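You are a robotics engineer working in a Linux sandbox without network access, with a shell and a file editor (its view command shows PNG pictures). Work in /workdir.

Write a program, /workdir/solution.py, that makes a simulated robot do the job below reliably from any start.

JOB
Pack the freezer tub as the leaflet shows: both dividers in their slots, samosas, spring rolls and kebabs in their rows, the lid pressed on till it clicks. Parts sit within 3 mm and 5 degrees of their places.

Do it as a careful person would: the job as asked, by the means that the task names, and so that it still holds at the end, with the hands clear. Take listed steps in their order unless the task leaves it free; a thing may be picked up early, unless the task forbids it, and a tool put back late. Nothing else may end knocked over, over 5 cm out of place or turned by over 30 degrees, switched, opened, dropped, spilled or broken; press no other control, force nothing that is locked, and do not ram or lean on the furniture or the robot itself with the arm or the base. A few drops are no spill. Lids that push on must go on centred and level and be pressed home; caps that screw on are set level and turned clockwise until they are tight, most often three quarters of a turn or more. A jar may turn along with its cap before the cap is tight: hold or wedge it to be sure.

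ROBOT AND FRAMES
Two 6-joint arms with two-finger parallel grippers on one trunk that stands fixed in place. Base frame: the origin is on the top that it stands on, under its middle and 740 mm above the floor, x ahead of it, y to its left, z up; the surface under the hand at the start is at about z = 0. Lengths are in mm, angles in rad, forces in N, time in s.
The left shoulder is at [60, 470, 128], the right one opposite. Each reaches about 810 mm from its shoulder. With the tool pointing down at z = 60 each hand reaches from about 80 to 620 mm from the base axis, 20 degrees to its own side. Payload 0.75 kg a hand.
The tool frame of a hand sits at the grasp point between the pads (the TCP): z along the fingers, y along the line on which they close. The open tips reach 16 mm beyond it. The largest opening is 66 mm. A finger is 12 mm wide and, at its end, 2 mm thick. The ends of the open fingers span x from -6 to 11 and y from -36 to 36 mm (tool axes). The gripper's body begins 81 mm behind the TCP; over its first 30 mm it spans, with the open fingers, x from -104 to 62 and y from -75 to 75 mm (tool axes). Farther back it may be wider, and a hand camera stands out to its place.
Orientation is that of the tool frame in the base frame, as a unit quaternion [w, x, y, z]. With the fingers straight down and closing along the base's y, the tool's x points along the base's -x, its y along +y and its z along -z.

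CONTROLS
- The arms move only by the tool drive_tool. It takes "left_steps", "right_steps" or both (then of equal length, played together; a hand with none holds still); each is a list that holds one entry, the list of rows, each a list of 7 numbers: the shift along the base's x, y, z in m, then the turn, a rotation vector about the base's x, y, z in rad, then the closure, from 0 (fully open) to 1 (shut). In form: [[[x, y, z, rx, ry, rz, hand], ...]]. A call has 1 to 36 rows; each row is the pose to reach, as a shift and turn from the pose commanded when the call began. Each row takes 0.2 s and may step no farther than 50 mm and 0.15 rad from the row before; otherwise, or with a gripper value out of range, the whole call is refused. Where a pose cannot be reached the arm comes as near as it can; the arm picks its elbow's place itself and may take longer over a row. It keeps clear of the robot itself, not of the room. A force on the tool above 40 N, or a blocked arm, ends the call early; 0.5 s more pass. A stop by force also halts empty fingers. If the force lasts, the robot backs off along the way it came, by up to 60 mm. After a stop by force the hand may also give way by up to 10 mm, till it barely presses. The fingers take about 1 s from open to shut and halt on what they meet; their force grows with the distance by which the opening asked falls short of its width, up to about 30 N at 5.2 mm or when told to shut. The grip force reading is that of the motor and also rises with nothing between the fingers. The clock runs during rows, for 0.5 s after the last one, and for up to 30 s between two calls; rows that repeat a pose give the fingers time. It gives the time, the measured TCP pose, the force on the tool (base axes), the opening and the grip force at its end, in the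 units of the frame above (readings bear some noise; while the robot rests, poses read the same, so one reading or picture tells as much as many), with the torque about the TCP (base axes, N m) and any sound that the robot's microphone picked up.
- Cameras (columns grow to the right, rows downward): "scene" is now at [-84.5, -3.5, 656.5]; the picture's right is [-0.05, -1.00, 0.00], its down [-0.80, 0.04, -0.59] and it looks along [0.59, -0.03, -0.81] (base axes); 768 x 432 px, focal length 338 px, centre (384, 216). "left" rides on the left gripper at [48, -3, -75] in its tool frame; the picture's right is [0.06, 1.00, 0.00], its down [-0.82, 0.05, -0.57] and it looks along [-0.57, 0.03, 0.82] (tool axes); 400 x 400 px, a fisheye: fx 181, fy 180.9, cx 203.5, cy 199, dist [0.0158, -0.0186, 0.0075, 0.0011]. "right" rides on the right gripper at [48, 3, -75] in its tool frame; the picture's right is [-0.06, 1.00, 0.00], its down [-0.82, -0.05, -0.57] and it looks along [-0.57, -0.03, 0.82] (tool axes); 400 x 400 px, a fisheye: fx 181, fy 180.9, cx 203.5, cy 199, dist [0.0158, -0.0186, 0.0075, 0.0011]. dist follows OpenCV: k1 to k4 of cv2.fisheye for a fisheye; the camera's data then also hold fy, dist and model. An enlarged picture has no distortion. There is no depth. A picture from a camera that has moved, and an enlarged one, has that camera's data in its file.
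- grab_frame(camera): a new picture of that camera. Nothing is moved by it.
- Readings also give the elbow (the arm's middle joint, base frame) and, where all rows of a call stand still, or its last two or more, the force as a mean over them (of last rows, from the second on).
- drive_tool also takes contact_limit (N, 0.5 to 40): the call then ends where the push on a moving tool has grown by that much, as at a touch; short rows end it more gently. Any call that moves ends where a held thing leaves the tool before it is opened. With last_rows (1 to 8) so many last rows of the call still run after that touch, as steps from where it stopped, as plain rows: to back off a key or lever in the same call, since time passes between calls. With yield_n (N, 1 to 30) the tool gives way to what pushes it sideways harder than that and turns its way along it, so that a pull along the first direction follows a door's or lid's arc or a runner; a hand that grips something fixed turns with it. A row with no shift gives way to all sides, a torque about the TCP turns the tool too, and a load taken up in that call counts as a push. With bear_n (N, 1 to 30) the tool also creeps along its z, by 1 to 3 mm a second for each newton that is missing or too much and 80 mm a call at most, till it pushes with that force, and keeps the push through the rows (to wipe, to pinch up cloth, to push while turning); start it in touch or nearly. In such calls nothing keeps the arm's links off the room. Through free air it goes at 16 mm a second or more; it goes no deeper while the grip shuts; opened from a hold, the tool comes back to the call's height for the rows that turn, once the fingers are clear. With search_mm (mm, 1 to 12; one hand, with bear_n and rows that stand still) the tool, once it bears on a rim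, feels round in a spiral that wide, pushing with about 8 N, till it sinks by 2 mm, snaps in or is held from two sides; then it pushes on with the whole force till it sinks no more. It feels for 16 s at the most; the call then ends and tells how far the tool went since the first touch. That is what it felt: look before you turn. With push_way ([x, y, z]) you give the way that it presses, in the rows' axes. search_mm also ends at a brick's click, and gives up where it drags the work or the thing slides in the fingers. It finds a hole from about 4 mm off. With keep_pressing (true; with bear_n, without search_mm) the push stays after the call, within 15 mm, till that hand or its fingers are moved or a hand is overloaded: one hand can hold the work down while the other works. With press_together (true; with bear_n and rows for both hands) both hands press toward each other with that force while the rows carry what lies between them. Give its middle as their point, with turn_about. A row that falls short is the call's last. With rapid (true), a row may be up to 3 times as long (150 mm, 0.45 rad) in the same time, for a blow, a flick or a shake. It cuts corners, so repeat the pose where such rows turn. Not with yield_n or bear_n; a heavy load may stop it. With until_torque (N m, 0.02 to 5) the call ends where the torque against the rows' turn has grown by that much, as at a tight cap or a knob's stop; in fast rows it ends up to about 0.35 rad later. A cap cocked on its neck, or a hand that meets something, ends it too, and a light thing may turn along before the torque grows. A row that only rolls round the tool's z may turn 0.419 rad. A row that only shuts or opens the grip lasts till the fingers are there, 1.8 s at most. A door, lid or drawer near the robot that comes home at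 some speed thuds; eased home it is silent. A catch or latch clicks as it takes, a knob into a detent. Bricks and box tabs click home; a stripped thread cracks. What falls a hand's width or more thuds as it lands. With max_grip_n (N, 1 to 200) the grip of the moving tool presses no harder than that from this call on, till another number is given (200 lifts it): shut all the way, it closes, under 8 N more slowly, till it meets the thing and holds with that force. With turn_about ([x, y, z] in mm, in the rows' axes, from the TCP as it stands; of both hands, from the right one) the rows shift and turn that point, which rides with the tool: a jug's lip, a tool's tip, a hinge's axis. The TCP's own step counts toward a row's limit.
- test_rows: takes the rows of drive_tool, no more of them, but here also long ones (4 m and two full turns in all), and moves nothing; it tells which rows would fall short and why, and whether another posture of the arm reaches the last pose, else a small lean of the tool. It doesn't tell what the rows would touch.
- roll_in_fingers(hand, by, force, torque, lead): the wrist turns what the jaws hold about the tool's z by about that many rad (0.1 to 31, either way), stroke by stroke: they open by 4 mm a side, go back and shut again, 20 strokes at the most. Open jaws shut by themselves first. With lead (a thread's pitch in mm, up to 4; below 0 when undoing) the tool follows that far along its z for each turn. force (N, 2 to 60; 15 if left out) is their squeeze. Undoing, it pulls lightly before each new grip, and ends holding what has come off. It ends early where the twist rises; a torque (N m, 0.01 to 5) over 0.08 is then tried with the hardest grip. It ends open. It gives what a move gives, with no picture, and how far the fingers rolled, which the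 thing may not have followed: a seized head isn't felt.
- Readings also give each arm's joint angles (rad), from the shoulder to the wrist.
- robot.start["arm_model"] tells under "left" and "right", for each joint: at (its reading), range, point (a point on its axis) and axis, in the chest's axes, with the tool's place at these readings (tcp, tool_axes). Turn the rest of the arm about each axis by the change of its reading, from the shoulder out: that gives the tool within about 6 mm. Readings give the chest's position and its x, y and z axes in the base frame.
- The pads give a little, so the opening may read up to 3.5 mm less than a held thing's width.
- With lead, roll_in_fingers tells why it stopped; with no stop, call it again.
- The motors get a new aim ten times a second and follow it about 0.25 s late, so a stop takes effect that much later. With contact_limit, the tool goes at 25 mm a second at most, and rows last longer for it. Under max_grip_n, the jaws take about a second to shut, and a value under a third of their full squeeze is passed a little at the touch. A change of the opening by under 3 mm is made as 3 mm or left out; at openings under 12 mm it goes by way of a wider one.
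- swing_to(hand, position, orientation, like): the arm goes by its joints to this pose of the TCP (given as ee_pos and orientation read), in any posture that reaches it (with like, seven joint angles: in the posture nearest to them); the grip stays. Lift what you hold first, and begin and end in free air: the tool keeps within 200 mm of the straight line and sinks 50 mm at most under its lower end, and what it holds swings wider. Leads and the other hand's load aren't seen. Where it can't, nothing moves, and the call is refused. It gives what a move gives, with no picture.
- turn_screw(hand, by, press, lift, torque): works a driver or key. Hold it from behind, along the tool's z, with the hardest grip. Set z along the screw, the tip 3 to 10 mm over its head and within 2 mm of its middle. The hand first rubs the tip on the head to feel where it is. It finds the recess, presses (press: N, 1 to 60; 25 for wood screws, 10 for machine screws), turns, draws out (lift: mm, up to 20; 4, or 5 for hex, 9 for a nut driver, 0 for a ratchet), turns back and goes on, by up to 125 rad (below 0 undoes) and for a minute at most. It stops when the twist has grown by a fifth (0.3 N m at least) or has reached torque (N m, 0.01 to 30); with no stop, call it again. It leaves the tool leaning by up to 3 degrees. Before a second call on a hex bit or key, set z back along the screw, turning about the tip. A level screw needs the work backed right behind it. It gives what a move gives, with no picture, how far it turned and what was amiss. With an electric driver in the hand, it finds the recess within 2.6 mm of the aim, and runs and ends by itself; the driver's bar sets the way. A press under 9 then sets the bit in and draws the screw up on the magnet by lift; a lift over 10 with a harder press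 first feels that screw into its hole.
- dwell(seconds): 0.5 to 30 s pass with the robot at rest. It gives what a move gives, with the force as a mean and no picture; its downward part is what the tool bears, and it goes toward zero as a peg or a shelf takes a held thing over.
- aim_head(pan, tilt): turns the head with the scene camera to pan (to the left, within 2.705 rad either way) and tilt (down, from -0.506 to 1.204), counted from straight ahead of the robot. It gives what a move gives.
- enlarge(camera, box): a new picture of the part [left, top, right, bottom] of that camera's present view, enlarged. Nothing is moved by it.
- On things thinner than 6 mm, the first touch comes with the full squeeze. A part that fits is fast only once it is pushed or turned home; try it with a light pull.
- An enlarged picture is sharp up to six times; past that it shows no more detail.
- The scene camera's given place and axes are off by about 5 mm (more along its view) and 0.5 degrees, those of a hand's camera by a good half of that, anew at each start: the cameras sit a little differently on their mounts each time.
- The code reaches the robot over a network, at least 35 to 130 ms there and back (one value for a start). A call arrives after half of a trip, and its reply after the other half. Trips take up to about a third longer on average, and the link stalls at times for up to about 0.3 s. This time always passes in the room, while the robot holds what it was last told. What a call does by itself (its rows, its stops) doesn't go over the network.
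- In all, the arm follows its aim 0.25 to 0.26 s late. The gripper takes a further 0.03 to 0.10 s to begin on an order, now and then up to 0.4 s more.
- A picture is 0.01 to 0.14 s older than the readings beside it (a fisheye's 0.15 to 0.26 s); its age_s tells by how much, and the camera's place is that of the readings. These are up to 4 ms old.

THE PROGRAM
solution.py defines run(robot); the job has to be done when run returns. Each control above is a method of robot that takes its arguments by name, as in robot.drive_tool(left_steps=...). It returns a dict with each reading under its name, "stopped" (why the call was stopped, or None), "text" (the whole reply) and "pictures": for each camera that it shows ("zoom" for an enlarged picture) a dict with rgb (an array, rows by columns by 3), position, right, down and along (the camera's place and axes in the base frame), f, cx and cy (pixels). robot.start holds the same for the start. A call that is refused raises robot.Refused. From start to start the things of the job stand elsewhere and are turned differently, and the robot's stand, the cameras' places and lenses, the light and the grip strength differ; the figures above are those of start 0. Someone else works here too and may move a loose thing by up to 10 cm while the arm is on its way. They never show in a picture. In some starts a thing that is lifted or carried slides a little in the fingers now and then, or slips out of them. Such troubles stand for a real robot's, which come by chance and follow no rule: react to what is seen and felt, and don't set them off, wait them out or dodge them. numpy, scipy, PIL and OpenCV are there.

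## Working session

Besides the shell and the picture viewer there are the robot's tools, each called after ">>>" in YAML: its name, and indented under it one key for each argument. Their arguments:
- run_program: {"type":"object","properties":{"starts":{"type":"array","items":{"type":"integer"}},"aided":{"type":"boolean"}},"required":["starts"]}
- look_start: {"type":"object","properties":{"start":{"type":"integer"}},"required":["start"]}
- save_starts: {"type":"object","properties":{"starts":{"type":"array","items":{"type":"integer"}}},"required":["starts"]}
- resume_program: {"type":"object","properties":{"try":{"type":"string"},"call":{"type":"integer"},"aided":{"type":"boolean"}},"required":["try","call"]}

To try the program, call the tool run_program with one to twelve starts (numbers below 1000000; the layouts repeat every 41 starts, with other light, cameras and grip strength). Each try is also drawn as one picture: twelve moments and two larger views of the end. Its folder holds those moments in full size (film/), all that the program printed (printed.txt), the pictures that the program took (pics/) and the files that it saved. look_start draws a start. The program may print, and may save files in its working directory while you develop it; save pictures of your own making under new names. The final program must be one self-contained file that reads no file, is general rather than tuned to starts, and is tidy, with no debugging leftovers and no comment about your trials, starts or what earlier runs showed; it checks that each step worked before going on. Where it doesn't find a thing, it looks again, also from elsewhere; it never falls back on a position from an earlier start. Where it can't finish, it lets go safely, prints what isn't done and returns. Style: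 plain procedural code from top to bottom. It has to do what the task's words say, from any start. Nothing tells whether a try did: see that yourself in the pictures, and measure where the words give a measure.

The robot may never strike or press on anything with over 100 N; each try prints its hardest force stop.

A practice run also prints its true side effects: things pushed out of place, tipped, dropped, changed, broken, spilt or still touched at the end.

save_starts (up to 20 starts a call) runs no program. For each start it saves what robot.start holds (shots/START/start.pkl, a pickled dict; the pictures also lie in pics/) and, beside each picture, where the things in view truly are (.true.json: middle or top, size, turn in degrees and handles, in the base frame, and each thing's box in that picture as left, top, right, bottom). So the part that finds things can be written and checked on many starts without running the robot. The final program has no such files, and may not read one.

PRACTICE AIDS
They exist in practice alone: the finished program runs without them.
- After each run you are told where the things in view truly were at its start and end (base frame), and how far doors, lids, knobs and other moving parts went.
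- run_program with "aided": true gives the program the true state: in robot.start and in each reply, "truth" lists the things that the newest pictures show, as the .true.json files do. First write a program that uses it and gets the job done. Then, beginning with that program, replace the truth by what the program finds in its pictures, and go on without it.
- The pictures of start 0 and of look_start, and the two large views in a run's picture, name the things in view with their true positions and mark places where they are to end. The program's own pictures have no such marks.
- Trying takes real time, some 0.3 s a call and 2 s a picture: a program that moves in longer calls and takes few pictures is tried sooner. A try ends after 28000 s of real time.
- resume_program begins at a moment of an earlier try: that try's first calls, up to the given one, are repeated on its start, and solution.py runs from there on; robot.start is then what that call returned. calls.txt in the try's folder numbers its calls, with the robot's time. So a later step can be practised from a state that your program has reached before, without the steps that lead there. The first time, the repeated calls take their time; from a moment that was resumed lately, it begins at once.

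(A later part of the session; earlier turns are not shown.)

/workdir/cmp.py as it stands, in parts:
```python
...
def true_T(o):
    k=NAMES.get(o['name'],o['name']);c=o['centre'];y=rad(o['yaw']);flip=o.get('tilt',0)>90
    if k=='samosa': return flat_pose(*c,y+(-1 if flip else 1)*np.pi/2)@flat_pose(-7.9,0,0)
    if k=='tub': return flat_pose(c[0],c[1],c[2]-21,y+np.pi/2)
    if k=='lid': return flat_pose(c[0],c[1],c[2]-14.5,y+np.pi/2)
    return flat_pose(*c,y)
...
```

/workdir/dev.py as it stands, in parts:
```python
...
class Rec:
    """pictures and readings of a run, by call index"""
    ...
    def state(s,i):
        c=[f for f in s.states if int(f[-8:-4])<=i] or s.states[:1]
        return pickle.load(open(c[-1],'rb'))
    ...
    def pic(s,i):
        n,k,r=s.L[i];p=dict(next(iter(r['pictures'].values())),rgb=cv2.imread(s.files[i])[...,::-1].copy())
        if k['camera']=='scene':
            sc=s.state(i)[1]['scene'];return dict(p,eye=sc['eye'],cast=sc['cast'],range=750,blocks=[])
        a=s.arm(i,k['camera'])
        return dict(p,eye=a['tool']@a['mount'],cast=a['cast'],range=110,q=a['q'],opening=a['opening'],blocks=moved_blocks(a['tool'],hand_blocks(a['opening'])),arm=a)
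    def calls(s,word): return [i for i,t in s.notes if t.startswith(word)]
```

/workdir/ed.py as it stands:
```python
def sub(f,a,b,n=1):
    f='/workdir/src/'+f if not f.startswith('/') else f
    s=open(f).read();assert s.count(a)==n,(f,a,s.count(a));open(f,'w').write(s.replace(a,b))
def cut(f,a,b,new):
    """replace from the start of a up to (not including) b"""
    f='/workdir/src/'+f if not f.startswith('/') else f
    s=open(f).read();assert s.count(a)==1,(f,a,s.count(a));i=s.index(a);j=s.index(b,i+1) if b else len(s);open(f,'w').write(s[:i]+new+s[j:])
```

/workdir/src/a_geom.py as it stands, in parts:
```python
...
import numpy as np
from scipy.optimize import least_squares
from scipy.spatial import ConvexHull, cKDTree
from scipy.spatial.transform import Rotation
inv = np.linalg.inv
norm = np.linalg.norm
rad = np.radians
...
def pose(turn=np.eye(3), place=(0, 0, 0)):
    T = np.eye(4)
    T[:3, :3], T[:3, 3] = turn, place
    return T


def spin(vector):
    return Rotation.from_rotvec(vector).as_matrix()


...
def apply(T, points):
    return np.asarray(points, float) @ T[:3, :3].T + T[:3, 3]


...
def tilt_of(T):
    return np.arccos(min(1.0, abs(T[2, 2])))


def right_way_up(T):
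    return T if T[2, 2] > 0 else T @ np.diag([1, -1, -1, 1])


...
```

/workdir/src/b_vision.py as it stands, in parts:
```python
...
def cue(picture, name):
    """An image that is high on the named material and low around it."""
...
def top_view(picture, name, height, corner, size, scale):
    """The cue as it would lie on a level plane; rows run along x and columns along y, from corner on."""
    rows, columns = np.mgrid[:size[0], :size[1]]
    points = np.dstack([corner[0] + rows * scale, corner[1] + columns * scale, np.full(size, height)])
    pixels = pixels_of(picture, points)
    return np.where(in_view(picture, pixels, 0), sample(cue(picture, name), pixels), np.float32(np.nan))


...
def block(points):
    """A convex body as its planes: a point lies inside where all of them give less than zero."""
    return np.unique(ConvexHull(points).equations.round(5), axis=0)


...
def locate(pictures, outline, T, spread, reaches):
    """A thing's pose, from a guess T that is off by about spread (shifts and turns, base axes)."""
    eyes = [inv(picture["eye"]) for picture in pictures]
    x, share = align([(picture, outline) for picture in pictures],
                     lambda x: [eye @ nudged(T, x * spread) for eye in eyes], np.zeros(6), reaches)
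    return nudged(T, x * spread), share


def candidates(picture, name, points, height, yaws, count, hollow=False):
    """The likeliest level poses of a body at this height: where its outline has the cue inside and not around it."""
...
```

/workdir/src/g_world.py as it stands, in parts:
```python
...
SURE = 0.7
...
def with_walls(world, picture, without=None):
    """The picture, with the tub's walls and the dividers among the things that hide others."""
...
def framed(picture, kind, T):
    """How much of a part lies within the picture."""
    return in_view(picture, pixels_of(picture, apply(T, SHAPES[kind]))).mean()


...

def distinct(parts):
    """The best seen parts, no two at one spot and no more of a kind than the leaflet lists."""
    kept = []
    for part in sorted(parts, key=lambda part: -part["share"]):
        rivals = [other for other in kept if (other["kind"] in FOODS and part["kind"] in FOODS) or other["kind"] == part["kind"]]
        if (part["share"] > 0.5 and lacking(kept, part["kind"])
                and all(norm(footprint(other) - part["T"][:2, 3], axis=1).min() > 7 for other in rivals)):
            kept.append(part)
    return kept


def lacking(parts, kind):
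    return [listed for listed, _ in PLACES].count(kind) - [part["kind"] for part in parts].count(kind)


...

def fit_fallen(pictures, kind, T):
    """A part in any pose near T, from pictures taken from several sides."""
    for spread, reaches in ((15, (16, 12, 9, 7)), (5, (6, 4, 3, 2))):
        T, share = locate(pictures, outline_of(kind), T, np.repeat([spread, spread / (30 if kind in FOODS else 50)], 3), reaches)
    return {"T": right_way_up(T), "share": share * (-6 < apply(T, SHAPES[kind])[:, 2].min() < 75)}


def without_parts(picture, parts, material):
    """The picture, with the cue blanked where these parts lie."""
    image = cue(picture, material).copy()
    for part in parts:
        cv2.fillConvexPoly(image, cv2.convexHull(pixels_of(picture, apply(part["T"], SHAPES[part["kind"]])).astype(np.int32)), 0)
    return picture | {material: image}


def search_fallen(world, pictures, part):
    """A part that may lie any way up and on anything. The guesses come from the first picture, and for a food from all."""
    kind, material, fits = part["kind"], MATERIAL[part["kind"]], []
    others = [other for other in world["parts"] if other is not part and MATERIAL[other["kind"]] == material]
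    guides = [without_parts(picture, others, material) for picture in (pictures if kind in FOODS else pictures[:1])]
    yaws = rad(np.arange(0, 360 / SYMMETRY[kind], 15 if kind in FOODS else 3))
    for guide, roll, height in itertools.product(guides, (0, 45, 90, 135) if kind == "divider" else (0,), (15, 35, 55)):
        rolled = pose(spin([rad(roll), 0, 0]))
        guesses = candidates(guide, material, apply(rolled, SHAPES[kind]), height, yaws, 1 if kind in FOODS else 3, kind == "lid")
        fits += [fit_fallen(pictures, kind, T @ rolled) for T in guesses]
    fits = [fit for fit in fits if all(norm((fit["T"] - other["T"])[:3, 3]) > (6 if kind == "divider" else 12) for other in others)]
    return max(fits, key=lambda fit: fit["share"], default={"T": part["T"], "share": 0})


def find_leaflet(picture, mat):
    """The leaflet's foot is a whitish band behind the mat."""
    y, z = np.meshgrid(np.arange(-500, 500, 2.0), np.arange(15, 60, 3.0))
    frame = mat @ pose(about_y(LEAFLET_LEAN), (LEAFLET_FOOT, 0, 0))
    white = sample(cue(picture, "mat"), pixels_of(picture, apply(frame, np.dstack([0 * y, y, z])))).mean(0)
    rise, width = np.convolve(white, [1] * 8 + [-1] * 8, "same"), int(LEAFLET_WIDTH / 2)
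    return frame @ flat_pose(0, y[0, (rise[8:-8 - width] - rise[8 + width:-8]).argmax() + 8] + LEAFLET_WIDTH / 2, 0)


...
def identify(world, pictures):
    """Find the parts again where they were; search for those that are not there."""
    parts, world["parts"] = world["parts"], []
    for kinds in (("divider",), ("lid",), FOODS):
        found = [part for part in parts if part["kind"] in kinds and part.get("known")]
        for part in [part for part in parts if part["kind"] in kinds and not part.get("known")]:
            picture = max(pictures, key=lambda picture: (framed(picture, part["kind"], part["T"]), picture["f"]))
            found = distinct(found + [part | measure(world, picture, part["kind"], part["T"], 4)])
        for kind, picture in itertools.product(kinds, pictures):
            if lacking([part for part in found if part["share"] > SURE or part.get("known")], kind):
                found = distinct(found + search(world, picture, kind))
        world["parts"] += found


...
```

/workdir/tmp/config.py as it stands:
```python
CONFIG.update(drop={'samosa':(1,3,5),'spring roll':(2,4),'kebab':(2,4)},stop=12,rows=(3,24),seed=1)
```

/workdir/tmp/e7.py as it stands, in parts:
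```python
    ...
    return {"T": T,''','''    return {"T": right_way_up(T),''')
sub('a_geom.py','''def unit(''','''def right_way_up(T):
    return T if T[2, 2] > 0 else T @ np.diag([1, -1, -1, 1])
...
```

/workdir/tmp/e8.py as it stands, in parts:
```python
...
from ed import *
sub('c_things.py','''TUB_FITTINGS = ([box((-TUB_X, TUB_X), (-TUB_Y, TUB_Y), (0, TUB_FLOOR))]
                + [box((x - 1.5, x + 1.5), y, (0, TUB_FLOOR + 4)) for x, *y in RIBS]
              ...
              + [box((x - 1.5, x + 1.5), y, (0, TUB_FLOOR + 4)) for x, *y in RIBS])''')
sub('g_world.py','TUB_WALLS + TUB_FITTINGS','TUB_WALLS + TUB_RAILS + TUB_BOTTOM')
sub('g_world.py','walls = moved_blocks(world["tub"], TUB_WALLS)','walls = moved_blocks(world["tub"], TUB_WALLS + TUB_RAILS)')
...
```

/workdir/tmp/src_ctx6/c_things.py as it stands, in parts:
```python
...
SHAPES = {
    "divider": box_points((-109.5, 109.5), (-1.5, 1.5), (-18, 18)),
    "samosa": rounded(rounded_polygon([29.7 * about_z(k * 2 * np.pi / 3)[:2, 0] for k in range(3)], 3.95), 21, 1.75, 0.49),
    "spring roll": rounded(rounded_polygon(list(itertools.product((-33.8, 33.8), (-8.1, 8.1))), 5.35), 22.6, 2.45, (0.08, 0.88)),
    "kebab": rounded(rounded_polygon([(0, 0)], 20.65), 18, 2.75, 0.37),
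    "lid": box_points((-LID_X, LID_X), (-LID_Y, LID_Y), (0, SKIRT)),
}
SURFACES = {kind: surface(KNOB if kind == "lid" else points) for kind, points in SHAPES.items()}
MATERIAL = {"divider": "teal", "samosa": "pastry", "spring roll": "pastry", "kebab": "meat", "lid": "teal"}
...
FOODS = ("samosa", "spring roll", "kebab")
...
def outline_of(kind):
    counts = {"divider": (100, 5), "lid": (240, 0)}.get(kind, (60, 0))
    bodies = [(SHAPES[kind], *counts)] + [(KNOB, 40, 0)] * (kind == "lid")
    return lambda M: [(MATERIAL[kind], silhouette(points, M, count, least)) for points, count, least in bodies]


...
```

View /workdir/tmp/a.png

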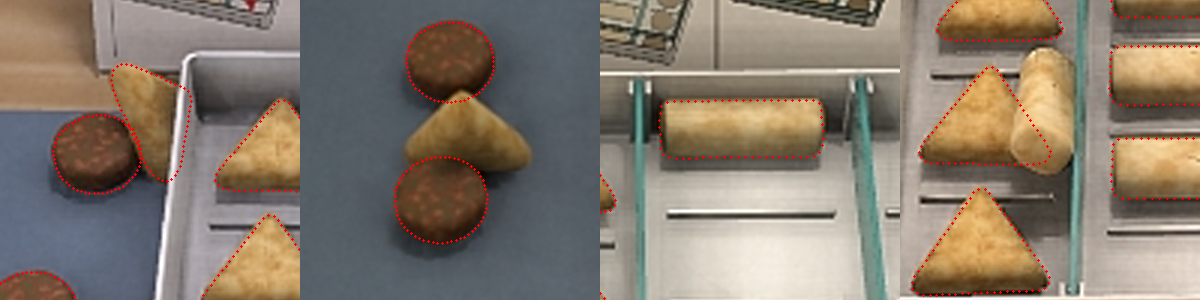

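```bash
cd /workdir && cp -r src tmp/src_ctx6b && python - <<'EOF'
from ed import *
sub('a_geom.py','from scipy.optimize import least_squares\n','from scipy.ndimage import gaussian_filter\nfrom scipy.optimize import least_squares\n')
s=open('src/b_vision.py').read()
s+='''

def blobs(pictures, name, count):
    """The spots in space at which the pictures agree best on a small patch of the cue."""
    scale, corner, size = 4.0, np.array([-20.0, -700.0, 8.0]), (170, 350)
    views = np.array([[top_view(picture, name, corner[2] + scale * level, corner, size, scale) for level in range(14)] for picture in pictures])
    shared = np.moveaxis(np.nansum(views, 0) / np.maximum(np.isfinite(views).sum(0), 2), 0, 2)
    score, spots = gaussian_filter(shared, 1.7) - gaussian_filter(shared, (10, 10, 0)), []
    for _ in range(count):
        row, column, level = np.unravel_index(score.argmax(), score.shape)
        spots.append(corner + scale * np.array([row, column, level]))
        score[max(0, row - 8):row + 9, max(0, column - 8):column + 9] = -1
    return spots
'''
open('src/b_vision.py','w').write(s)
sub('c_things.py','SURFACES = {','PLANES = {kind: block(points) for kind, points in SHAPES.items()}\nSURFACES = {')
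cut('g_world.py','def distinct','def lacking','''def trusted(part):
    return part.get("known") or part["share"] > SURE


def apart(part, other):
    """Whether the middle of one part lies clear of another, so that they are not one and the same."""
    return (PLANES[other["kind"]] @ inv(other["T"]) @ part["T"][:, 3]).max() > (4 if part.get("known") or other.get("known") else 7)


def distinct(parts):
    """The best seen parts, no two at one spot and no more of a kind than the leaflet lists."""
    kept = []
    for part in sorted(parts, key=lambda part: (not part.get("known"), -part["share"])):
        rivals = [other for other in kept if (other["kind"] in FOODS and part["kind"] in FOODS) or other["kind"] == part["kind"]]
        if part["share"] > 0.5 and lacking(kept, part["kind"]) and all(apart(part, other) for other in rivals):
            kept.append(part)
    return kept


''')
cut('g_world.py','def fit_fallen','def without_parts','''def fit_fallen(pictures, kind, T):
    """A part in any pose near T, from those pictures that show it from near enough; it takes two of them."""
    pictures = [picture for picture in pictures if norm((picture["eye"] - T)[:3, 3]) < 2.2 * picture["f"] and framed(picture, kind, T) > 0.2]
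    if len(pictures) < 2:
        return {"kind": kind, "T": T, "share": 0}
    for spread, reaches in ((15, (16, 12, 9, 7)), (5, (6, 4, 3, 2))):
        T, share = locate(pictures, outline_of(kind), T, np.repeat([spread, spread / (30 if kind in FOODS else 50)], 3), reaches)
    return {"kind": kind, "T": right_way_up(T), "share": share * (-6 < apply(T, SHAPES[kind])[:, 2].min() < 75)}


''')
cut('g_world.py','def search_fallen','def find_leaflet','''def fallen_guesses(pictures, kind):
    """Poses from which to fit a part that may lie any way up: for a food many turns at a few spots, else the other way round."""
    if kind in FOODS:
        return [pose(turn, spot) for spot in blobs(pictures, MATERIAL[kind], 3) for turn in Rotation.random(30, 1).as_matrix()]
    rolls = [pose(spin([rad(roll), 0, 0])) for roll in ((0, 45, 90, 135) if kind == "divider" else (0,))]
    return [T @ roll for picture, roll, height in itertools.product(pictures, rolls, (15, 35, 55)) if picture["range"] > 500
            for T in candidates(picture, "teal", apply(roll, SHAPES[kind]), height, rad(np.arange(0, 180, 3)), 3, kind == "lid")]


def search_fallen(world, pictures, part):
    """The best fit for a part that has fallen, other than the parts that are accounted for."""
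    material = MATERIAL[part["kind"]]
    others = [other for other in world["parts"] if other is not part and MATERIAL[other["kind"]] == material and trusted(other)]
    guesses = fallen_guesses([without_parts(picture, others, material) for picture in pictures], part["kind"])
    fits = [fit_fallen(pictures, part["kind"], T) for T in guesses]
    fits = [fit for fit in fits if all(norm((fit["T"] - other["T"])[:3, 3]) > (12 if part["kind"] in FOODS else 6) for other in others)]
    return max(fits, key=lambda fit: fit["share"], default={"T": np.eye(4), "share": 0})


''')
sub('g_world.py','[part for part in found if part["share"] > SURE or part.get("known")]','list(filter(trusted, found))')
EOF
cat > t51.py <<'EOF'
# replay the food inspections of runs offline
from dev import *
import dev;dev.note=lambda *a:0
def cases(pats,only=None):
  for r in sorted(sum([glob.glob(p) for p in pats],[])):
    R=Rec(r)
    for i in R.calls('inspect'):
        mv=[t for j,t in R.notes if j<i and t.startswith('MOVE')][-1]
        kind=[k for k in SHAPES if k in mv][0]
        if kind not in FOODS or (only and (int(r.split('start')[1]),i) not in only): continue
        arms,w=R.state(i);idx=sorted(k for k in R.files if k<=i)
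        hand=[];k=len(idx)-1
        while R.L[idx[k]][1]['camera']=='scene': k-=1
        while 'box' not in R.L[idx[k]][1] and R.L[idx[k]][1]['camera']!='scene' and len(hand)<4 and R.pic(idx[k])['opening']>60: hand.append(dict(R.pic(idx[k]),range=300));k-=1
        frm=np.array(mv.split('from [')[1].split(']')[0].split(),float)
        part=min([p for p in w['parts'] if p['kind']==kind],key=lambda p:norm(p['T'][:3,3]-frm),default={'kind':kind})
        pics=[with_walls(w,p,part) for p in [R.pic(i)]+hand if cue(p,MATERIAL[kind]).any()]
        truth=[o for j in idx[-6:] for o in R.L[j][2].get('truth',[])]
        yield r,i,R,arms,w,part,pics,truth
if __name__=='__main__':
  for r,i,R,arms,w,part,pics,truth in cases(sys.argv[1:]):
    t=time.time();fit=search_fallen(w,pics,part);kind=part['kind']
    tt=[true_T(o) for o in truth if o['name']=='freezer tub'];bias=(w['tub']-tt[0])[:3,3]*[1,1,0]
    o=min([o for o in truth if o['name']==kind],key=lambda o:norm(o['centre']+bias-fit['T'][:3,3]))
    print(r[-2:],i,kind[:6],len(pics),'%.2f'%fit['share'],fit['T'][:3,3].round(),'d',(fit['T'][:3,3]-bias-o['centre']).round(),'tilt %.0f true %d'%(np.degrees(tilt_of(fit['T'])),min(o['tilt'],180-o['tilt'])),'%.0fs'%(time.time()-t),flush=True)
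EOF
timeout 570 python t51.py 'runs/028_start4[2457]'
```

```text
42 239 samosa 5 0.99 [506. 138.  31.] d [8. 1. 5.] tilt 67 true 68 6s
42 344 samosa 4 0.96 [147. 292.  12.] d [4. 7. 1.] tilt 5 true 0 3s
44 201 samosa 5 0.99 [445.  58.  25.] d [-6. -0. -1.] tilt 12 true 12 4s
44 231 samosa 5 0.98 [367. 161.  23.] d [-1. -8. -0.] tilt 0 true 0 6s
44 264 samosa 5 0.73 [415.  80.  32.] d [-2. -7.  6.] tilt 66 true 65 6s
44 294 samosa 5 1.00 [252. 190.  22.] d [ 9.  4. -1.] tilt 0 true 0 6s
44 326 samosa 5 1.00 [318. 104.  23.] d [ 9. -0.  0.] tilt 1 true 0 6s
44 356 samosa 5 0.99 [312. 107.  22.] d [ 8. -1. -1.] tilt 3 true 0 6s
44 492 samosa 4 1.00 [ 78. -68.  13.] d [-8.  0.  2.] tilt 5 true 0 2s
45 207 samosa 5 0.98 [454. 201.  23.] d [-8. -2.  0.] tilt 1 true 0 6s
45 291 samosa 5 0.98 [455. 200.  23.] d [-7. -3.  0.] tilt 2 true 0 4s
45 353 samosa 5 0.98 [455. 202.  22.] d [-6. -3. -1.] tilt 2 true 0 6s
45 437 spring 5 0.95 [508. -53.  31.] d [0. 0. 1.] tilt 84 true 90 6s
47 193 samosa 5 1.00 [460. 315.  24.] d [-2.  8.  1.] tilt 1 true 0 6s
47 300 samosa 4 1.00 [139. 235.  12.] d [ 3. -7.  2.] tilt 4 true 3 2s
47 356 samosa 5 0.99 [434. 274.  24.] d [-6.  5.  1.] tilt 2 true 0 6s
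47 442 spring 5 0.70 [403.  59.  44.] d [-1.  0.  2.] tilt 55 true 43 6s
47 505 spring 5 0.72 [403.  59.  44.] d [-1. -0.  2.] tilt 51 true 42 6s
47 594 spring 5 0.99 [436.  -8.  29.] d [ 0. -0.  1.] tilt 3 true 0 6s
47 651 spring 5 0.99 [489.  -8.  30.] d [ 0. -0.  2.] tilt 16 true 0 6s
47 689 spring 5 0.99 [436.  -8.  30.] d [-0. -0.  2.] tilt 7 true 0 7s
47 727 spring 5 0.99 [436.  -8.  29.] d [ 0. -0.  1.] tilt 59 true 0 7s
47 782 spring 5 0.39 [ 319. -554.   33.] d [ -63. -544.    5.] tilt 79 true 0 6s
47 836 spring 5 0.99 [490.  -8.  29.] d [ 2. -0.  1.] tilt 20 true 0 7s
```

```bash
cd /workdir && ls && wc -l src/*.py && cat cfg.sh build.sh nt.sh
```

```text
__pycache__
an.py
base0.py
build.sh
cfg.sh
cmp.py
dev.py
ed.py
mont.py
nt.sh
pics
runs
shots
solution.py
src
start0
t1.py
t10.py
t11.py
t12.py
t13.py
t14.py
t15.py
t16.py
t17.py
t18.py
t19.py
t2.py
t20.py
t21.py
t22.py
t23.py
t24.py
t25.py
t26.py
t27.py
t28.py
t29.py
t3.py
t30.py
t31.py
t32.py
t33.py
t34.py
t35.py
t36.py
t37.py
t38.py
t39.py
t4.py
t40.py
t41.py
t42.py
t43.py
t44.py
t45.py
t46.py
t47.py
t48.py
t49.py
t5.py
t50.py
t51.py
t6.py
t7.py
t8.py
t9.py
tap.py
tmp
x1.py
x2.py
x3.py
x4.py
x5.py
x6.py
x7.py
x8.py
x9.py
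xa.py
  145 src/a_geom.py
  261 src/b_vision.py
  114 src/c_things.py
   61 src/collect.py
   69 src/d_arm.py
  179 src/e_motion.py
  107 src/f_setup.py
  217 src/g_world.py
  171 src/h_plan.py
  362 src/i_act.py
  104 src/j_run.py
 1790 total
#!/bin/sh
# cfg.sh "python dict items" : build the dev solution with this test configuration
cd /workdir && echo "CONFIG.update($1)" > tmp/config.py && ./build.sh cmp.py tap.py tmp/config.py
#!/bin/sh
# build.sh [extra files]  -> solution.py
cd /workdir && cat src/[a-z]_*.py "$@" > solution.py && python -m py_compile solution.py
#!/bin/sh
# nt.sh run start [grep pattern]
sed -E 's/array\(//g; s/\.0\b//g; s/([0-9])\. /\1 /g; s/([0-9])\.\]/\1]/g; s/([0-9])\.,/\1,/g; s/,//g; s/ +/ /g; s/\[ /[/g; s/ \]/]/g; s/-0([] ])/0\1/g; s/[()]//g' /workdir/runs/$1_start$2/notes.txt | grep -E "${3:-.}" | cut -c1-${4:-170}
```

```bash
cd /workdir && cat src/a_geom.py src/b_vision.py
```

```text
"""Pack the freezer tub: two dividers, three rows of food, then the lid.

Poses are 4 x 4 matrices in the base frame, in mm. The arms' readings are too coarse for the job, so
the cameras and the arms are first calibrated on the tub, and each part is then measured by fitting its
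outline to the pictures: before the grasp, in the hand and at its place.
"""
import contextlib
import itertools

import cv2
import numpy as np
from scipy.ndimage import gaussian_filter
from scipy.optimize import least_squares
from scipy.spatial import ConvexHull, cKDTree
from scipy.spatial.transform import Rotation

inv = np.linalg.inv
norm = np.linalg.norm
rad = np.radians
UP = np.array([0.0, 0.0, 1.0])


# ---------------------------------------------------------------- poses

def pose(turn=np.eye(3), place=(0, 0, 0)):
    T = np.eye(4)
    T[:3, :3], T[:3, 3] = turn, place
    return T


def spin(vector):
    return Rotation.from_rotvec(vector).as_matrix()


def flat_pose(x, y, z, yaw=0.0):
    return pose(spin(UP * yaw), (x, y, z))


def small_pose(step):
    return pose(spin(step[3:6]), step[:3])


def nudged(T, step):
    """T shifted along the base's axes and turned about its own origin."""
    return pose(spin(step[3:6]) @ T[:3, :3], T[:3, 3] + step[:3])


def raised(T, height):
    return pose(T[:3, :3], T[:3, 3] + UP * height)


def backed(tool, distance):
    return tool @ flat_pose(0, 0, -distance)


def difference(A, B):
    """The step that nudges B to A."""
    return np.r_[A[:3, 3] - B[:3, 3], Rotation.from_matrix(A[:3, :3] @ B[:3, :3].T).as_rotvec()]


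def apply(T, points):
    return np.asarray(points, float) @ T[:3, :3].T + T[:3, 3]


def yaw_of(T):
    return np.arctan2(T[1, 0] - T[0, 1], T[0, 0] + T[1, 1])


def tilt_of(T):
    return np.arccos(min(1.0, abs(T[2, 2])))


def right_way_up(T):
    return T if T[2, 2] > 0 else T @ np.diag([1, -1, -1, 1])


def unit(vectors):
    return vectors / (norm(vectors, axis=-1, keepdims=True) + 1e-12)


def wrap(angle, period=2 * np.pi):
    return (angle + period / 2) % period - period / 2


def pointing_down(yaw=0.0, lean=(0.0, 0.0)):
    """Tool axes with the fingers down, turned by yaw and then leant about the base's x and y."""
    return spin([lean[0], lean[1], 0]) @ spin(UP * yaw) @ np.diag([-1.0, 1.0, -1.0])


# ---------------------------------------------------------------- the arms' geometry

SIDE = {"left": 1, "right": -1}
SHOULDER = {"left": np.array([60.0, 470.0, 128.0]), "right": np.array([60.0, -470.0, 128.0])}
UPPER_ARM, FOREARM, HAND = np.array([60.0, 0.0, 300.0]), 300.0, 199.7
JOINT_LOW = np.array([-3.05, -1.81, 0.04, -3.05, -1.83, -3.05])
JOINT_HIGH = np.array([3.05, 1.22, 3.10, 3.05, 2.19, 3.05])


def about_y(angle):
    c, s = np.cos(angle), np.sin(angle)
    return np.array([[c, 0, s], [0, 1, 0], [-s, 0, c]])


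def about_z(angle):
    c, s = np.cos(angle), np.sin(angle)
    return np.array([[c, -s, 0], [s, c, 0], [0, 0, 1]])


def chain(arm, q):
    """The tool's pose at these joint angles, and a point and the direction of each joint's axis."""
    waist = about_z(q[0])
    upper = waist @ about_y(q[1])
    fore = upper @ about_y(q[2])
    rolled = fore @ about_z(q[3])
    tool = rolled @ about_y(q[4]) @ about_z(q[5])
    elbow = SHOULDER[arm] + upper @ UPPER_ARM
    wrist = elbow + fore[:, 2] * FOREARM
    points = np.array([SHOULDER[arm], SHOULDER[arm], elbow, wrist, wrist, wrist])
    axes = np.array([UP, waist[:, 1], waist[:, 1], fore[:, 2], rolled[:, 1], tool[:, 2]])
    return pose(tool, wrist + tool[:, 2] * HAND), points, axes


def forward(arm, q):
    return chain(arm, q)[0]


def jacobian(arm, q):
    T, points, axes = chain(arm, q)
    return np.c_[np.cross(axes, T[:3, 3] - points), axes].T


def backward(arm, T):
    """Joint angles for a tool pose, with the elbow up; NaN where it is out of reach."""
    wrist = T[:3, 3] - T[:3, 2] * HAND - SHOULDER[arm]
    span, upper = norm(wrist), norm(UPPER_ARM)
    if not 100 < span < upper + FOREARM - 1:
        return np.full(6, np.nan)
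    waist = np.arctan2(wrist[1], wrist[0])
    slope = np.arctan2(np.hypot(wrist[0], wrist[1]), wrist[2])
    rise = np.arccos((upper ** 2 + span ** 2 - FOREARM ** 2) / (2 * upper * span))
    drop = np.arccos((FOREARM ** 2 + span ** 2 - upper ** 2) / (2 * FOREARM * span))
    shoulder = slope - rise - np.arctan2(UPPER_ARM[0], UPPER_ARM[2])
    rest = (about_z(waist) @ about_y(slope + drop)).T @ T[:3, :3]
    return np.array([waist, shoulder, slope + drop - shoulder, np.arctan2(rest[1, 2], rest[0, 2]),
                     np.arccos(np.clip(rest[2, 2], -1, 1)), np.arctan2(rest[2, 1], -rest[2, 0])])


# ---------------------------------------------------------------- pictures

WOOD = np.array([0.21, 0.33])


def project(picture, points):
    """Pixels of points that are given in the camera's frame."""
    flat, depth = points[..., :2], points[..., 2:]
    if picture.get("model") == "fisheye":
        radius = norm(flat, axis=-1, keepdims=True) + 1e-9
        angle = np.arctan2(radius, depth)
        flat = flat / radius * angle * np.polyval([*picture["dist"][::-1], 1], angle ** 2)
    else:
        flat = flat / np.maximum(depth, 1e-3)
    return flat * [picture["f"], picture.get("fy", picture["f"])] + [picture["cx"], picture["cy"]]


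def pixels_of(picture, points):
    return project(picture, apply(inv(picture["eye"]), points))


def in_view(picture, pixels, rim=3):
    height, width = picture["rgb"].shape[:2]
    inside = (pixels > rim).all(-1) & (pixels < [width - rim, height - rim]).all(-1)
    if picture.get("model") == "fisheye":
        inside &= norm(pixels - [picture["cx"], picture["cy"]], axis=-1) < 0.485 * width - rim
    return inside


def sample(image, pixels):
    return cv2.remap(image, pixels.astype(np.float32), None, cv2.INTER_LINEAR, borderMode=cv2.BORDER_REPLICATE)


def colours(rgb, blur):
    """Redness, yellowness and brightness on a log scale: the first two hardly change in a shadow."""
    log = np.log(cv2.GaussianBlur(rgb.astype(np.float32), (0, 0), blur) + 4)
    return log[..., 0] - log[..., 1], log[..., 1] - log[..., 2], log[..., 1]


def colour_cast(rgb):
    """The colour that this camera gives the wooden table."""
    red, yellow, light = colours(rgb, 1.5)
    hues = np.c_[red.ravel(), yellow.ravel()][(light.ravel() > 4.2) & (rgb.max(2).ravel() < 250)]
    wood = WOOD
    for width in (0.2, 0.12, 0.08):
        close = hues[norm(hues - wood, axis=1) < width]
        wood = np.median(close, 0) if len(close) else wood
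    return wood


def ramp(values, zero, one):
    return np.clip((values - zero) / (one - zero), 0, 1)


def cue(picture, name):
    """An image that is high on the named material and low around it."""
    if name not in picture:
        red, yellow, light = colours(picture["rgb"], 0.7 if name in ("bright", "dark") else 1.0)
        red, yellow = red - picture["cast"][0], yellow - picture["cast"][1]
        warm = ramp(red + yellow, -0.35, -0.08) * ramp(light, 2.9, 3.4)
        if name == "pastry":
            image = warm * ramp(yellow - 2 * red, 0.01, 0.11) * ramp(yellow, 0.75, 0.55)
        elif name == "meat":
            image = warm * ramp(red - 0.25 * yellow, 0.02, 0.11) * ramp(yellow, -0.25, -0.1)
            size = int(2.5 * picture["f"] / picture["range"]) * 2 + 1
            image = cv2.morphologyEx(image.astype(np.float32), cv2.MORPH_CLOSE,
                                     cv2.getStructuringElement(cv2.MORPH_ELLIPSE, (size, size)))
        elif name == "teal":
            image = ramp(yellow - red, -0.03, 0.3) * ramp(red, -0.18, -0.28)
        elif name == "mat":
            image = ramp(red + yellow, -0.15, -0.55)
        else:
            image = np.exp(light) / cv2.GaussianBlur(np.exp(light), (0, 0), 10) * (2.5 if name == "bright" else -2.5)
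        picture[name] = image.astype(np.float32)
    return picture[name]


def top_view(picture, name, height, corner, size, scale):
    """The cue as it would lie on a level plane; rows run along x and columns along y, from corner on."""
    rows, columns = np.mgrid[:size[0], :size[1]]
    points = np.dstack([corner[0] + rows * scale, corner[1] + columns * scale, np.full(size, height)])
    pixels = pixels_of(picture, points)
    return np.where(in_view(picture, pixels, 0), sample(cue(picture, name), pixels), np.float32(np.nan))


# ---------------------------------------------------------------- outlines and fitting them

def box_points(x, y, z):
    return np.array(list(itertools.product(x, y, z)), float)


def block(points):
    """A convex body as its planes: a point lies inside where all of them give less than zero."""
    return np.unique(ConvexHull(points).equations.round(5), axis=0)


def box(x, y, z):
    return np.c_[np.vstack([-np.eye(3), np.eye(3)]), [x[0], y[0], z[0], -x[1], -y[1], -z[1]]]


def surface(points, step=2.0):
    """Points spread evenly over a convex body."""
    spots = []
    for corners in points[ConvexHull(points).simplices]:
        count = int(norm(corners - np.roll(corners, 1, 0), axis=1).max() / step * 1.5) + 1
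        first, second = np.triu_indices(count + 1)
        spots.append(np.c_[first, second - first, count - second] / count @ corners)
    spots = np.vstack(spots)
    return spots[np.unique((spots / step).round(), axis=0, return_index=True)[1]]


def moved_blocks(T, blocks):
    back = inv(T)
    return [planes @ back for planes in blocks]


def hidden(origin, points, blocks, margin):
    """Which points a block hides from the origin."""
    covered = np.zeros(len(points), bool)
    for planes in blocks:
        start = planes[:, :3] @ origin + planes[:, 3] - margin
        slope = (points - origin) @ planes[:, :3].T + 1e-9
        cut = -start / slope
        covered |= np.where(slope < 0, cut, 0).max(1).clip(0) < np.where(slope > 0, cut, 1).min(1).clip(None, 1)
    return covered


def line(start, end, step):
    """Points along an edge, each with the edge's direction. Seen from above, the thing lies on its left."""
    start, end = np.array(start, float), np.array(end, float)
    shares = np.linspace(0, 1, max(2, int(norm(end - start) / step) + 1))[:, None]
    return np.c_[start + shares * (end - start), np.tile(unit(end - start), (len(shares), 1))]


def rectangle(half_x, half_y, z, corner, step):
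    turns = np.array([[1, 0, 0], [0, 1, 0], [-1, 0, 0], [0, -1, 0], [1, 0, 0]])
    half = np.array([half_x, half_y, 0])
    return np.vstack([line(out * half - along * (half - corner) + UP * z, out * half + along * (half - corner) + UP * z, step)
                      for out, along in zip(turns, turns[1:])])


def silhouette(points, M, count=60, least=0):
    """Points and directions along the outline of a convex body that lies at M in the camera's frame."""
    seen = apply(M, points)
    way = unit(unit(seen).mean(0))
    if (seen @ way).min() < 1:
        way = -M[:3, 2]
    across = unit(np.cross(way, [0.6, 0.8, 0]))
    flat = seen @ np.c_[np.cross(way, across), across] / np.maximum(seen @ way, 1)[:, None]
    ring = cv2.convexHull((flat * 1000).astype(np.float32), returnPoints=False).ravel()
    ring = np.r_[ring, ring[0]]
    length = np.r_[0, np.cumsum(norm(np.diff(flat[ring], axis=0), axis=1))]
    marks = (np.arange(count) + 0.5) / count * length[-1]
    marks = np.r_[marks, (length[:-1] + np.outer((np.arange(least) + 1) / (least + 1), np.diff(length))).ravel()]
    side = np.searchsorted(length, marks) - 1
    along = points[ring[side + 1]] - points[ring[side]]
    share = (marks - length[side]) / (length[side + 1] - length[side] + 1e-12)
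    return np.c_[points[ring[side]] + share[:, None] * along, unit(along)]


def find_edges(picture, name, edges, M, reach):
    """For the edge points in sight: where the cue drops most within reach (mm) of them, and by how much.

    The lid's rim passes for the mat's edge, so a wide search leaves that out where something teal is near.
    """
    points = apply(M, edges[:, :3])
    at = project(picture, points)
    keep = in_view(picture, at) & (points[:, 2] > 0)
    keep[keep] = ~hidden(picture["eye"][:3, 3], apply(picture["eye"], points[keep]), picture["blocks"], 1.0 + reach / 3)
    edges, points, at = edges[keep], points[keep], at[keep]
    if not len(edges):
        return np.zeros((0, 9))
    out = unit(project(picture, points + 0.1 * edges[:, 3:] @ M[:3, :3].T) - at) @ [[0, 1], [-1, 0]]
    scale = picture["f"] / norm(points, axis=1)
    width = np.maximum(reach * scale, 2.0)
    steps = np.linspace(-1, 1, 41)
    spots = at[:, None] + (width[:, None] * steps)[..., None] * out[:, None]
    gap = (np.maximum(1.2, width / 8)[:, None] * out)[:, None]
    drop = sample(cue(picture, name), spots - gap) - sample(cue(picture, name), spots + gap)
    best = (drop * (1 - 0.3 * steps ** 2)).argmax(1)
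    rows = np.arange(len(best))
    strength = drop[rows, best] * (np.abs(steps[best]) < 1) * in_view(picture, spots[rows, best], 0)
    found = np.c_[edges[:, :3], spots[rows, best], out, np.maximum(0.5, 0.3 * scale), strength]
    return found[sample(cue(picture, "teal"), spots).max(1) < 0.5] if name == "mat" and reach > 2 else found


def align(views, placed, x, reaches):
    """Refine the unknowns x, each about 1 at most, so that outlines lie on the edges in pictures.

    A view is a picture and an outline; placed(x) gives each outline's pose in its camera's frame.
    Returns the unknowns and the share of the outlines that was found.
    """
    for reach in reaches:
        found = [np.vstack([find_edges(picture, name, edges, M, reach) for name, edges in outline(M)])
                 for (picture, outline), M in zip(views, placed(x))]

        def misses(values):
            return np.concatenate([((project(picture, apply(M, f[:, :3])) - f[:, 3:5]) * f[:, 5:7]).sum(1) / f[:, 7]
                                   for (picture, _), M, f in zip(views, placed(values), found)])

        trust = ramp(np.vstack(found)[:, 8], 0.08, 0.3)
        start, miss = x, misses(x)
        slopes = np.array([misses(x + 1e-3 * step) - miss for step in np.eye(len(x))]).T / 1e-3
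        spread = max(1.0, reach / 1.5)
        for width in (3, 2, 1.5, 1.5):
            left = (miss + slopes @ (x - start)) / spread
            weights = 0.3 * trust / (1 + (left / width) ** 2) / spread ** 2
            x = np.linalg.solve(slopes.T @ (slopes * weights[:, None]) + np.eye(len(x)),
                                slopes.T @ (weights * (slopes @ start - miss)))
    good = (trust > 0.5) & (np.abs(misses(x)) < 3)
    return x, good.sum() / max(len(good), 20)


def locate(pictures, outline, T, spread, reaches):
    """A thing's pose, from a guess T that is off by about spread (shifts and turns, base axes)."""
    eyes = [inv(picture["eye"]) for picture in pictures]
    x, share = align([(picture, outline) for picture in pictures],
                     lambda x: [eye @ nudged(T, x * spread) for eye in eyes], np.zeros(6), reaches)
    return nudged(T, x * spread), share


def candidates(picture, name, points, height, yaws, count, hollow=False):
    """The likeliest level poses of a body at this height: where its outline has the cue inside and not around it."""
    scale, corner, size = 2.5, np.array([-20.0, -800.0]), (280, 640)
    level = height + points[:, 2].mean()
    view = top_view(picture, name, level, corner, size, scale)
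    middle = corner + scale * np.argwhere(np.isfinite(view)).mean(0)
    view = np.nan_to_num(view, nan=np.nanpercentile(view, 30))
    eye, scores, gap = picture["eye"][:3, 3], [], 1 + int(np.ptp(points[:, :2], axis=0).min() / 100)
    for yaw in yaws:
        rays = apply(flat_pose(*middle, height, yaw), points) - eye
        shadow = ((eye + rays * (level - eye[2]) / rays[:, 2:])[:, :2] - middle) / scale
        half = np.abs(shadow).max(0).astype(int) + 2 * gap + 4
        inside = np.zeros(2 * half + 1, np.float32)
        ring = cv2.convexHull(((shadow + half)[:, ::-1] * 8).round().astype(np.int32))
        cv2.fillConvexPoly(inside, ring, 1, shift=3)
        if hollow:
            inside -= cv2.erode(inside, np.ones((7, 7)))
        around = cv2.dilate(inside, np.ones((4 * gap + 5,) * 2)) - cv2.dilate(inside, np.ones((2 * gap + 1,) * 2))
        scores.append(cv2.filter2D(view, -1, inside / inside.sum() - around / around.sum(), borderType=cv2.BORDER_REPLICATE))
    best, turn, poses = np.max(scores, 0), np.argmax(scores, 0), []
    while len(poses) < count and (best.max() > 0.3 or not poses):
        row, column = np.unravel_index(best.argmax(), size)
        poses.append(flat_pose(*corner + scale * np.array([row, column]), height, yaws[turn[row, column]]))
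        cv2.circle(best, (int(column), int(row)), 9, -1, -1)
    return poses


def blobs(pictures, name, count):
    """The spots in space at which the pictures agree best on a small patch of the cue."""
    scale, corner, size = 4.0, np.array([-20.0, -700.0, 8.0]), (170, 350)
    views = np.array([[top_view(picture, name, corner[2] + scale * level, corner, size, scale) for level in range(14)] for picture in pictures])
    shared = np.moveaxis(np.nansum(views, 0) / np.maximum(np.isfinite(views).sum(0), 2), 0, 2)
    score, spots = gaussian_filter(shared, 1.7) - gaussian_filter(shared, (10, 10, 0)), []
    for _ in range(count):
        row, column, level = np.unravel_index(score.argmax(), score.shape)
        spots.append(corner + scale * np.array([row, column, level]))
        score[max(0, row - 8):row + 9, max(0, column - 8):column + 9] = -1
    return spots
```

```bash
cd /workdir && cat src/c_things.py
```

```text
# ---------------------------------------------------------------- the parts
# The tub's frame has its origin under its middle, x toward the far wall and y toward the samosas.
# A food's and a divider's frame has its origin in the middle of it; the lid's lies under its middle.

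MAT_X, MAT_Y, MAT_TOP = 170.0, 430.0, 12.0
TUB_X, TUB_Y, TUB_TOP, TUB_WALL, TUB_FLOOR = 113.2, 135.2, 42.0, 2.8, 4.0
SLOTS = (49.0, -56.0)
RIBS = [(x, 61, 121) for x in (-36, 36)] + [(x, *y) for x in (-54, 0, 54) for y in ((-43.5, 36.5), (-123, -67))]
LID_X, LID_Y, SKIRT = 117.3, 139.3, 11.8
LEAFLET_WIDTH, LEAFLET_LEAN, LEAFLET_FOOT = 420.0, 0.423, 208.0


def rounded(outline, height, power, inset):
    """A convex body with this outline at half its height, which draws in toward the top and the bottom."""
    angles = np.linspace(-np.pi / 2, np.pi / 2, 9)
    bend = lambda values: np.sign(values) * np.abs(values) ** (2 / power)
    return np.vstack([np.c_[outline * (1 - np.array(inset) * (1 - bend(np.cos(angle)))),
                            np.full(len(outline), height / 2 * bend(np.sin(angle)))] for angle in angles])


def rounded_polygon(corners, radius):
    angles = np.arange(24) * np.pi / 12
    ways = np.c_[np.cos(angles + 0.13), np.sin(angles + 0.13)]
    return np.array(corners)[(ways @ np.array(corners).T).argmax(1)] + radius * ways


def slab(half_x, half_y, radius, layers):
    """A box with round corners, built of layers that are each given by their height and inset."""
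    corners = list(itertools.product((radius - half_x, half_x - radius), (radius - half_y, half_y - radius)))
    return np.vstack([np.c_[rounded_polygon(corners, radius - inset), np.full(24, z)] for z, inset in layers])


MAT = slab(MAT_X, MAT_Y, 5, [(0, 4), (1.2, 1.4), (4, 0), (8, 0), (10.8, 1.2), (12, 4)])
TUB = slab(TUB_X, TUB_Y, 4, [(0, 3.9), (1.2, 1.2), (4, 0), (TUB_TOP, 0)])
TUB_RIM = rectangle(TUB_X, TUB_Y, TUB_TOP, 8, 4)
KNOB = slab(8, 34, 2.5, [(SKIRT, 0), (26.5, 0), (28.3, 0.7), (29, 2.4)])

SHAPES = {
    "divider": box_points((-109.5, 109.5), (-1.5, 1.5), (-18, 18)),
    "samosa": rounded(rounded_polygon([29.7 * about_z(k * 2 * np.pi / 3)[:2, 0] for k in range(3)], 3.95), 21, 1.75, 0.49),
    "spring roll": rounded(rounded_polygon(list(itertools.product((-33.8, 33.8), (-8.1, 8.1))), 5.35), 22.6, 2.45, (0.08, 0.88)),
    "kebab": rounded(rounded_polygon([(0, 0)], 20.65), 18, 2.75, 0.37),
    "lid": box_points((-LID_X, LID_X), (-LID_Y, LID_Y), (0, SKIRT)),
}
PLANES = {kind: block(points) for kind, points in SHAPES.items()}
SURFACES = {kind: surface(KNOB if kind == "lid" else points) for kind, points in SHAPES.items()}
MATERIAL = {"divider": "teal", "samosa": "pastry", "spring roll": "pastry", "kebab": "meat", "lid": "teal"}
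SYMMETRY = {"divider": 2, "samosa": 3, "spring roll": 2, "kebab": 24, "lid": 2}
FOODS = ("samosa", "spring roll", "kebab")

PLACES = ([("divider", flat_pose(0, y, TUB_FLOOR + 18)) for y in SLOTS]
          + [("samosa", flat_pose(x + 0.3, 91, TUB_FLOOR + 10.5)) for x in (72, 0, -72)]
          + [("spring roll", flat_pose(x, -3.5, TUB_FLOOR + 11.5, np.pi / 2)) for x in (81, 27, -27, -81)]
          + [("kebab", flat_pose(x, -94.8, TUB_FLOOR + 9)) for x in (81, 27, -27, -81)]
          + [("lid", flat_pose(0, 0, TUB_TOP - 7.6))])

TUB_WALLS = ([box(sorted((side * TUB_X, side * (TUB_X - TUB_WALL))), (-TUB_Y, TUB_Y), (0, TUB_TOP)) for side in (1, -1)]
             + [box((-TUB_X, TUB_X), sorted((side * TUB_Y, side * (TUB_Y - TUB_WALL))), (0, TUB_TOP)) for side in (1, -1)])
TUB_RAILS = [box(x, (y - 5, y + 5), (0, 38)) for x in ((-TUB_X, -103), (103, TUB_X)) for y in SLOTS]
TUB_BOTTOM = ([box((-TUB_X, TUB_X), (-TUB_Y, TUB_Y), (0, TUB_FLOOR))]
              + [box((x - 1.5, x + 1.5), y, (0, TUB_FLOOR + 4)) for x, *y in RIBS])
RACK = [box((-84, 84), (-35, 35), (0, 20))] + [box((x - 9, x + 9), (y - 5, y + 5), (0, 33)) for x in (-67, 67) for y in (-20, 20)]
MAT_SLABS = [box((-MAT_X + inset, MAT_X - inset), (-MAT_Y + inset, MAT_Y - inset), (0, top)) for inset, top in ((0, 9.5), (1.5, MAT_TOP))]
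LEAFLET = [box((0, 60), (-LEAFLET_WIDTH / 2, LEAFLET_WIDTH / 2), (0, 300))]
TABLE_AND_ROBOT = ([box((-1000, 1000), (-1500, 1500), (-50, 0)), box((-40, 50), (-45, 45), (0, 700))]
                   + [box((x - half, x + half), (y - half, y + half), (0, top))
                      for x, y, _ in SHOULDER.values() for half, top in ((90, 20), (55, 190))])
SOLIDS = {"divider": [box((-109.5, 109.5), (-1.5, 1.5), (-18, 18))],
          "lid": [box((-LID_X, LID_X), (-LID_Y, LID_Y), (0, SKIRT)), box((-8, 8), (-34, 34), (0, 29))]}


def outline_of(kind):
    counts = {"divider": (100, 5), "lid": (240, 0)}.get(kind, (60, 0))
    bodies = [(SHAPES[kind], *counts)] + [(KNOB, 40, 0)] * (kind == "lid")
    return lambda M: [(MATERIAL[kind], silhouette(points, M, count, least)) for points, count, least in bodies]


def mat_outline(M):
    return [("mat", silhouette(MAT, M, 240))]


def tub_outline(M):
    return [("bright", silhouette(TUB, M, 240))]


def rim_outline(M):
    return [("bright", TUB_RIM)]


# ---------------------------------------------------------------- the hand, in its tool frame

TIP, TIP_MIDDLE = 15.8, 3.5
MOUNT = {name: pose(Rotation.from_matrix([[0.0585 * side, -0.8162, -0.5748], [0.9983, 0.0483 * side, 0.033 * side],
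                                          [0.0009 * side, -0.5757, 0.8177]]).as_matrix(), (47.7, -2.3 * side, -75.6))
         for name, side in SIDE.items()}
PALM = block(box_points((-104, 20), (-75, 75), (-200, -66)))


def finger_points(opening, side, length=75.0):
    """One finger: a wedge that widens from its tip upward."""
    return np.vstack([box_points((-1.4 - 0.362 * h, 8.5 + 0.2 * h),
                                 side * (opening / 2 + np.array([0.1 * h, 1.6 + 0.44 * h])), (TIP - h,)) for h in (0, length)])


FINGER = block(finger_points(0, 1))
FINGER_EDGES = np.linspace(*finger_points(0, 1).reshape(2, 4, 3), 51).reshape(-1, 3)
BODY = np.vstack([rectangle(87, 75, z, 0, 8)[:, :3] - [17, 0, 0] for z in (-72, -110, -150)])
RAIL = np.vstack([rectangle(43, 75, z, 0, 8)[:, :3] + [7, 0, 0] for z in (-80, -110)])


def hand_blocks(opening):
    return [PALM] + [block(finger_points(opening, side)) for side in (1, -1)]
```

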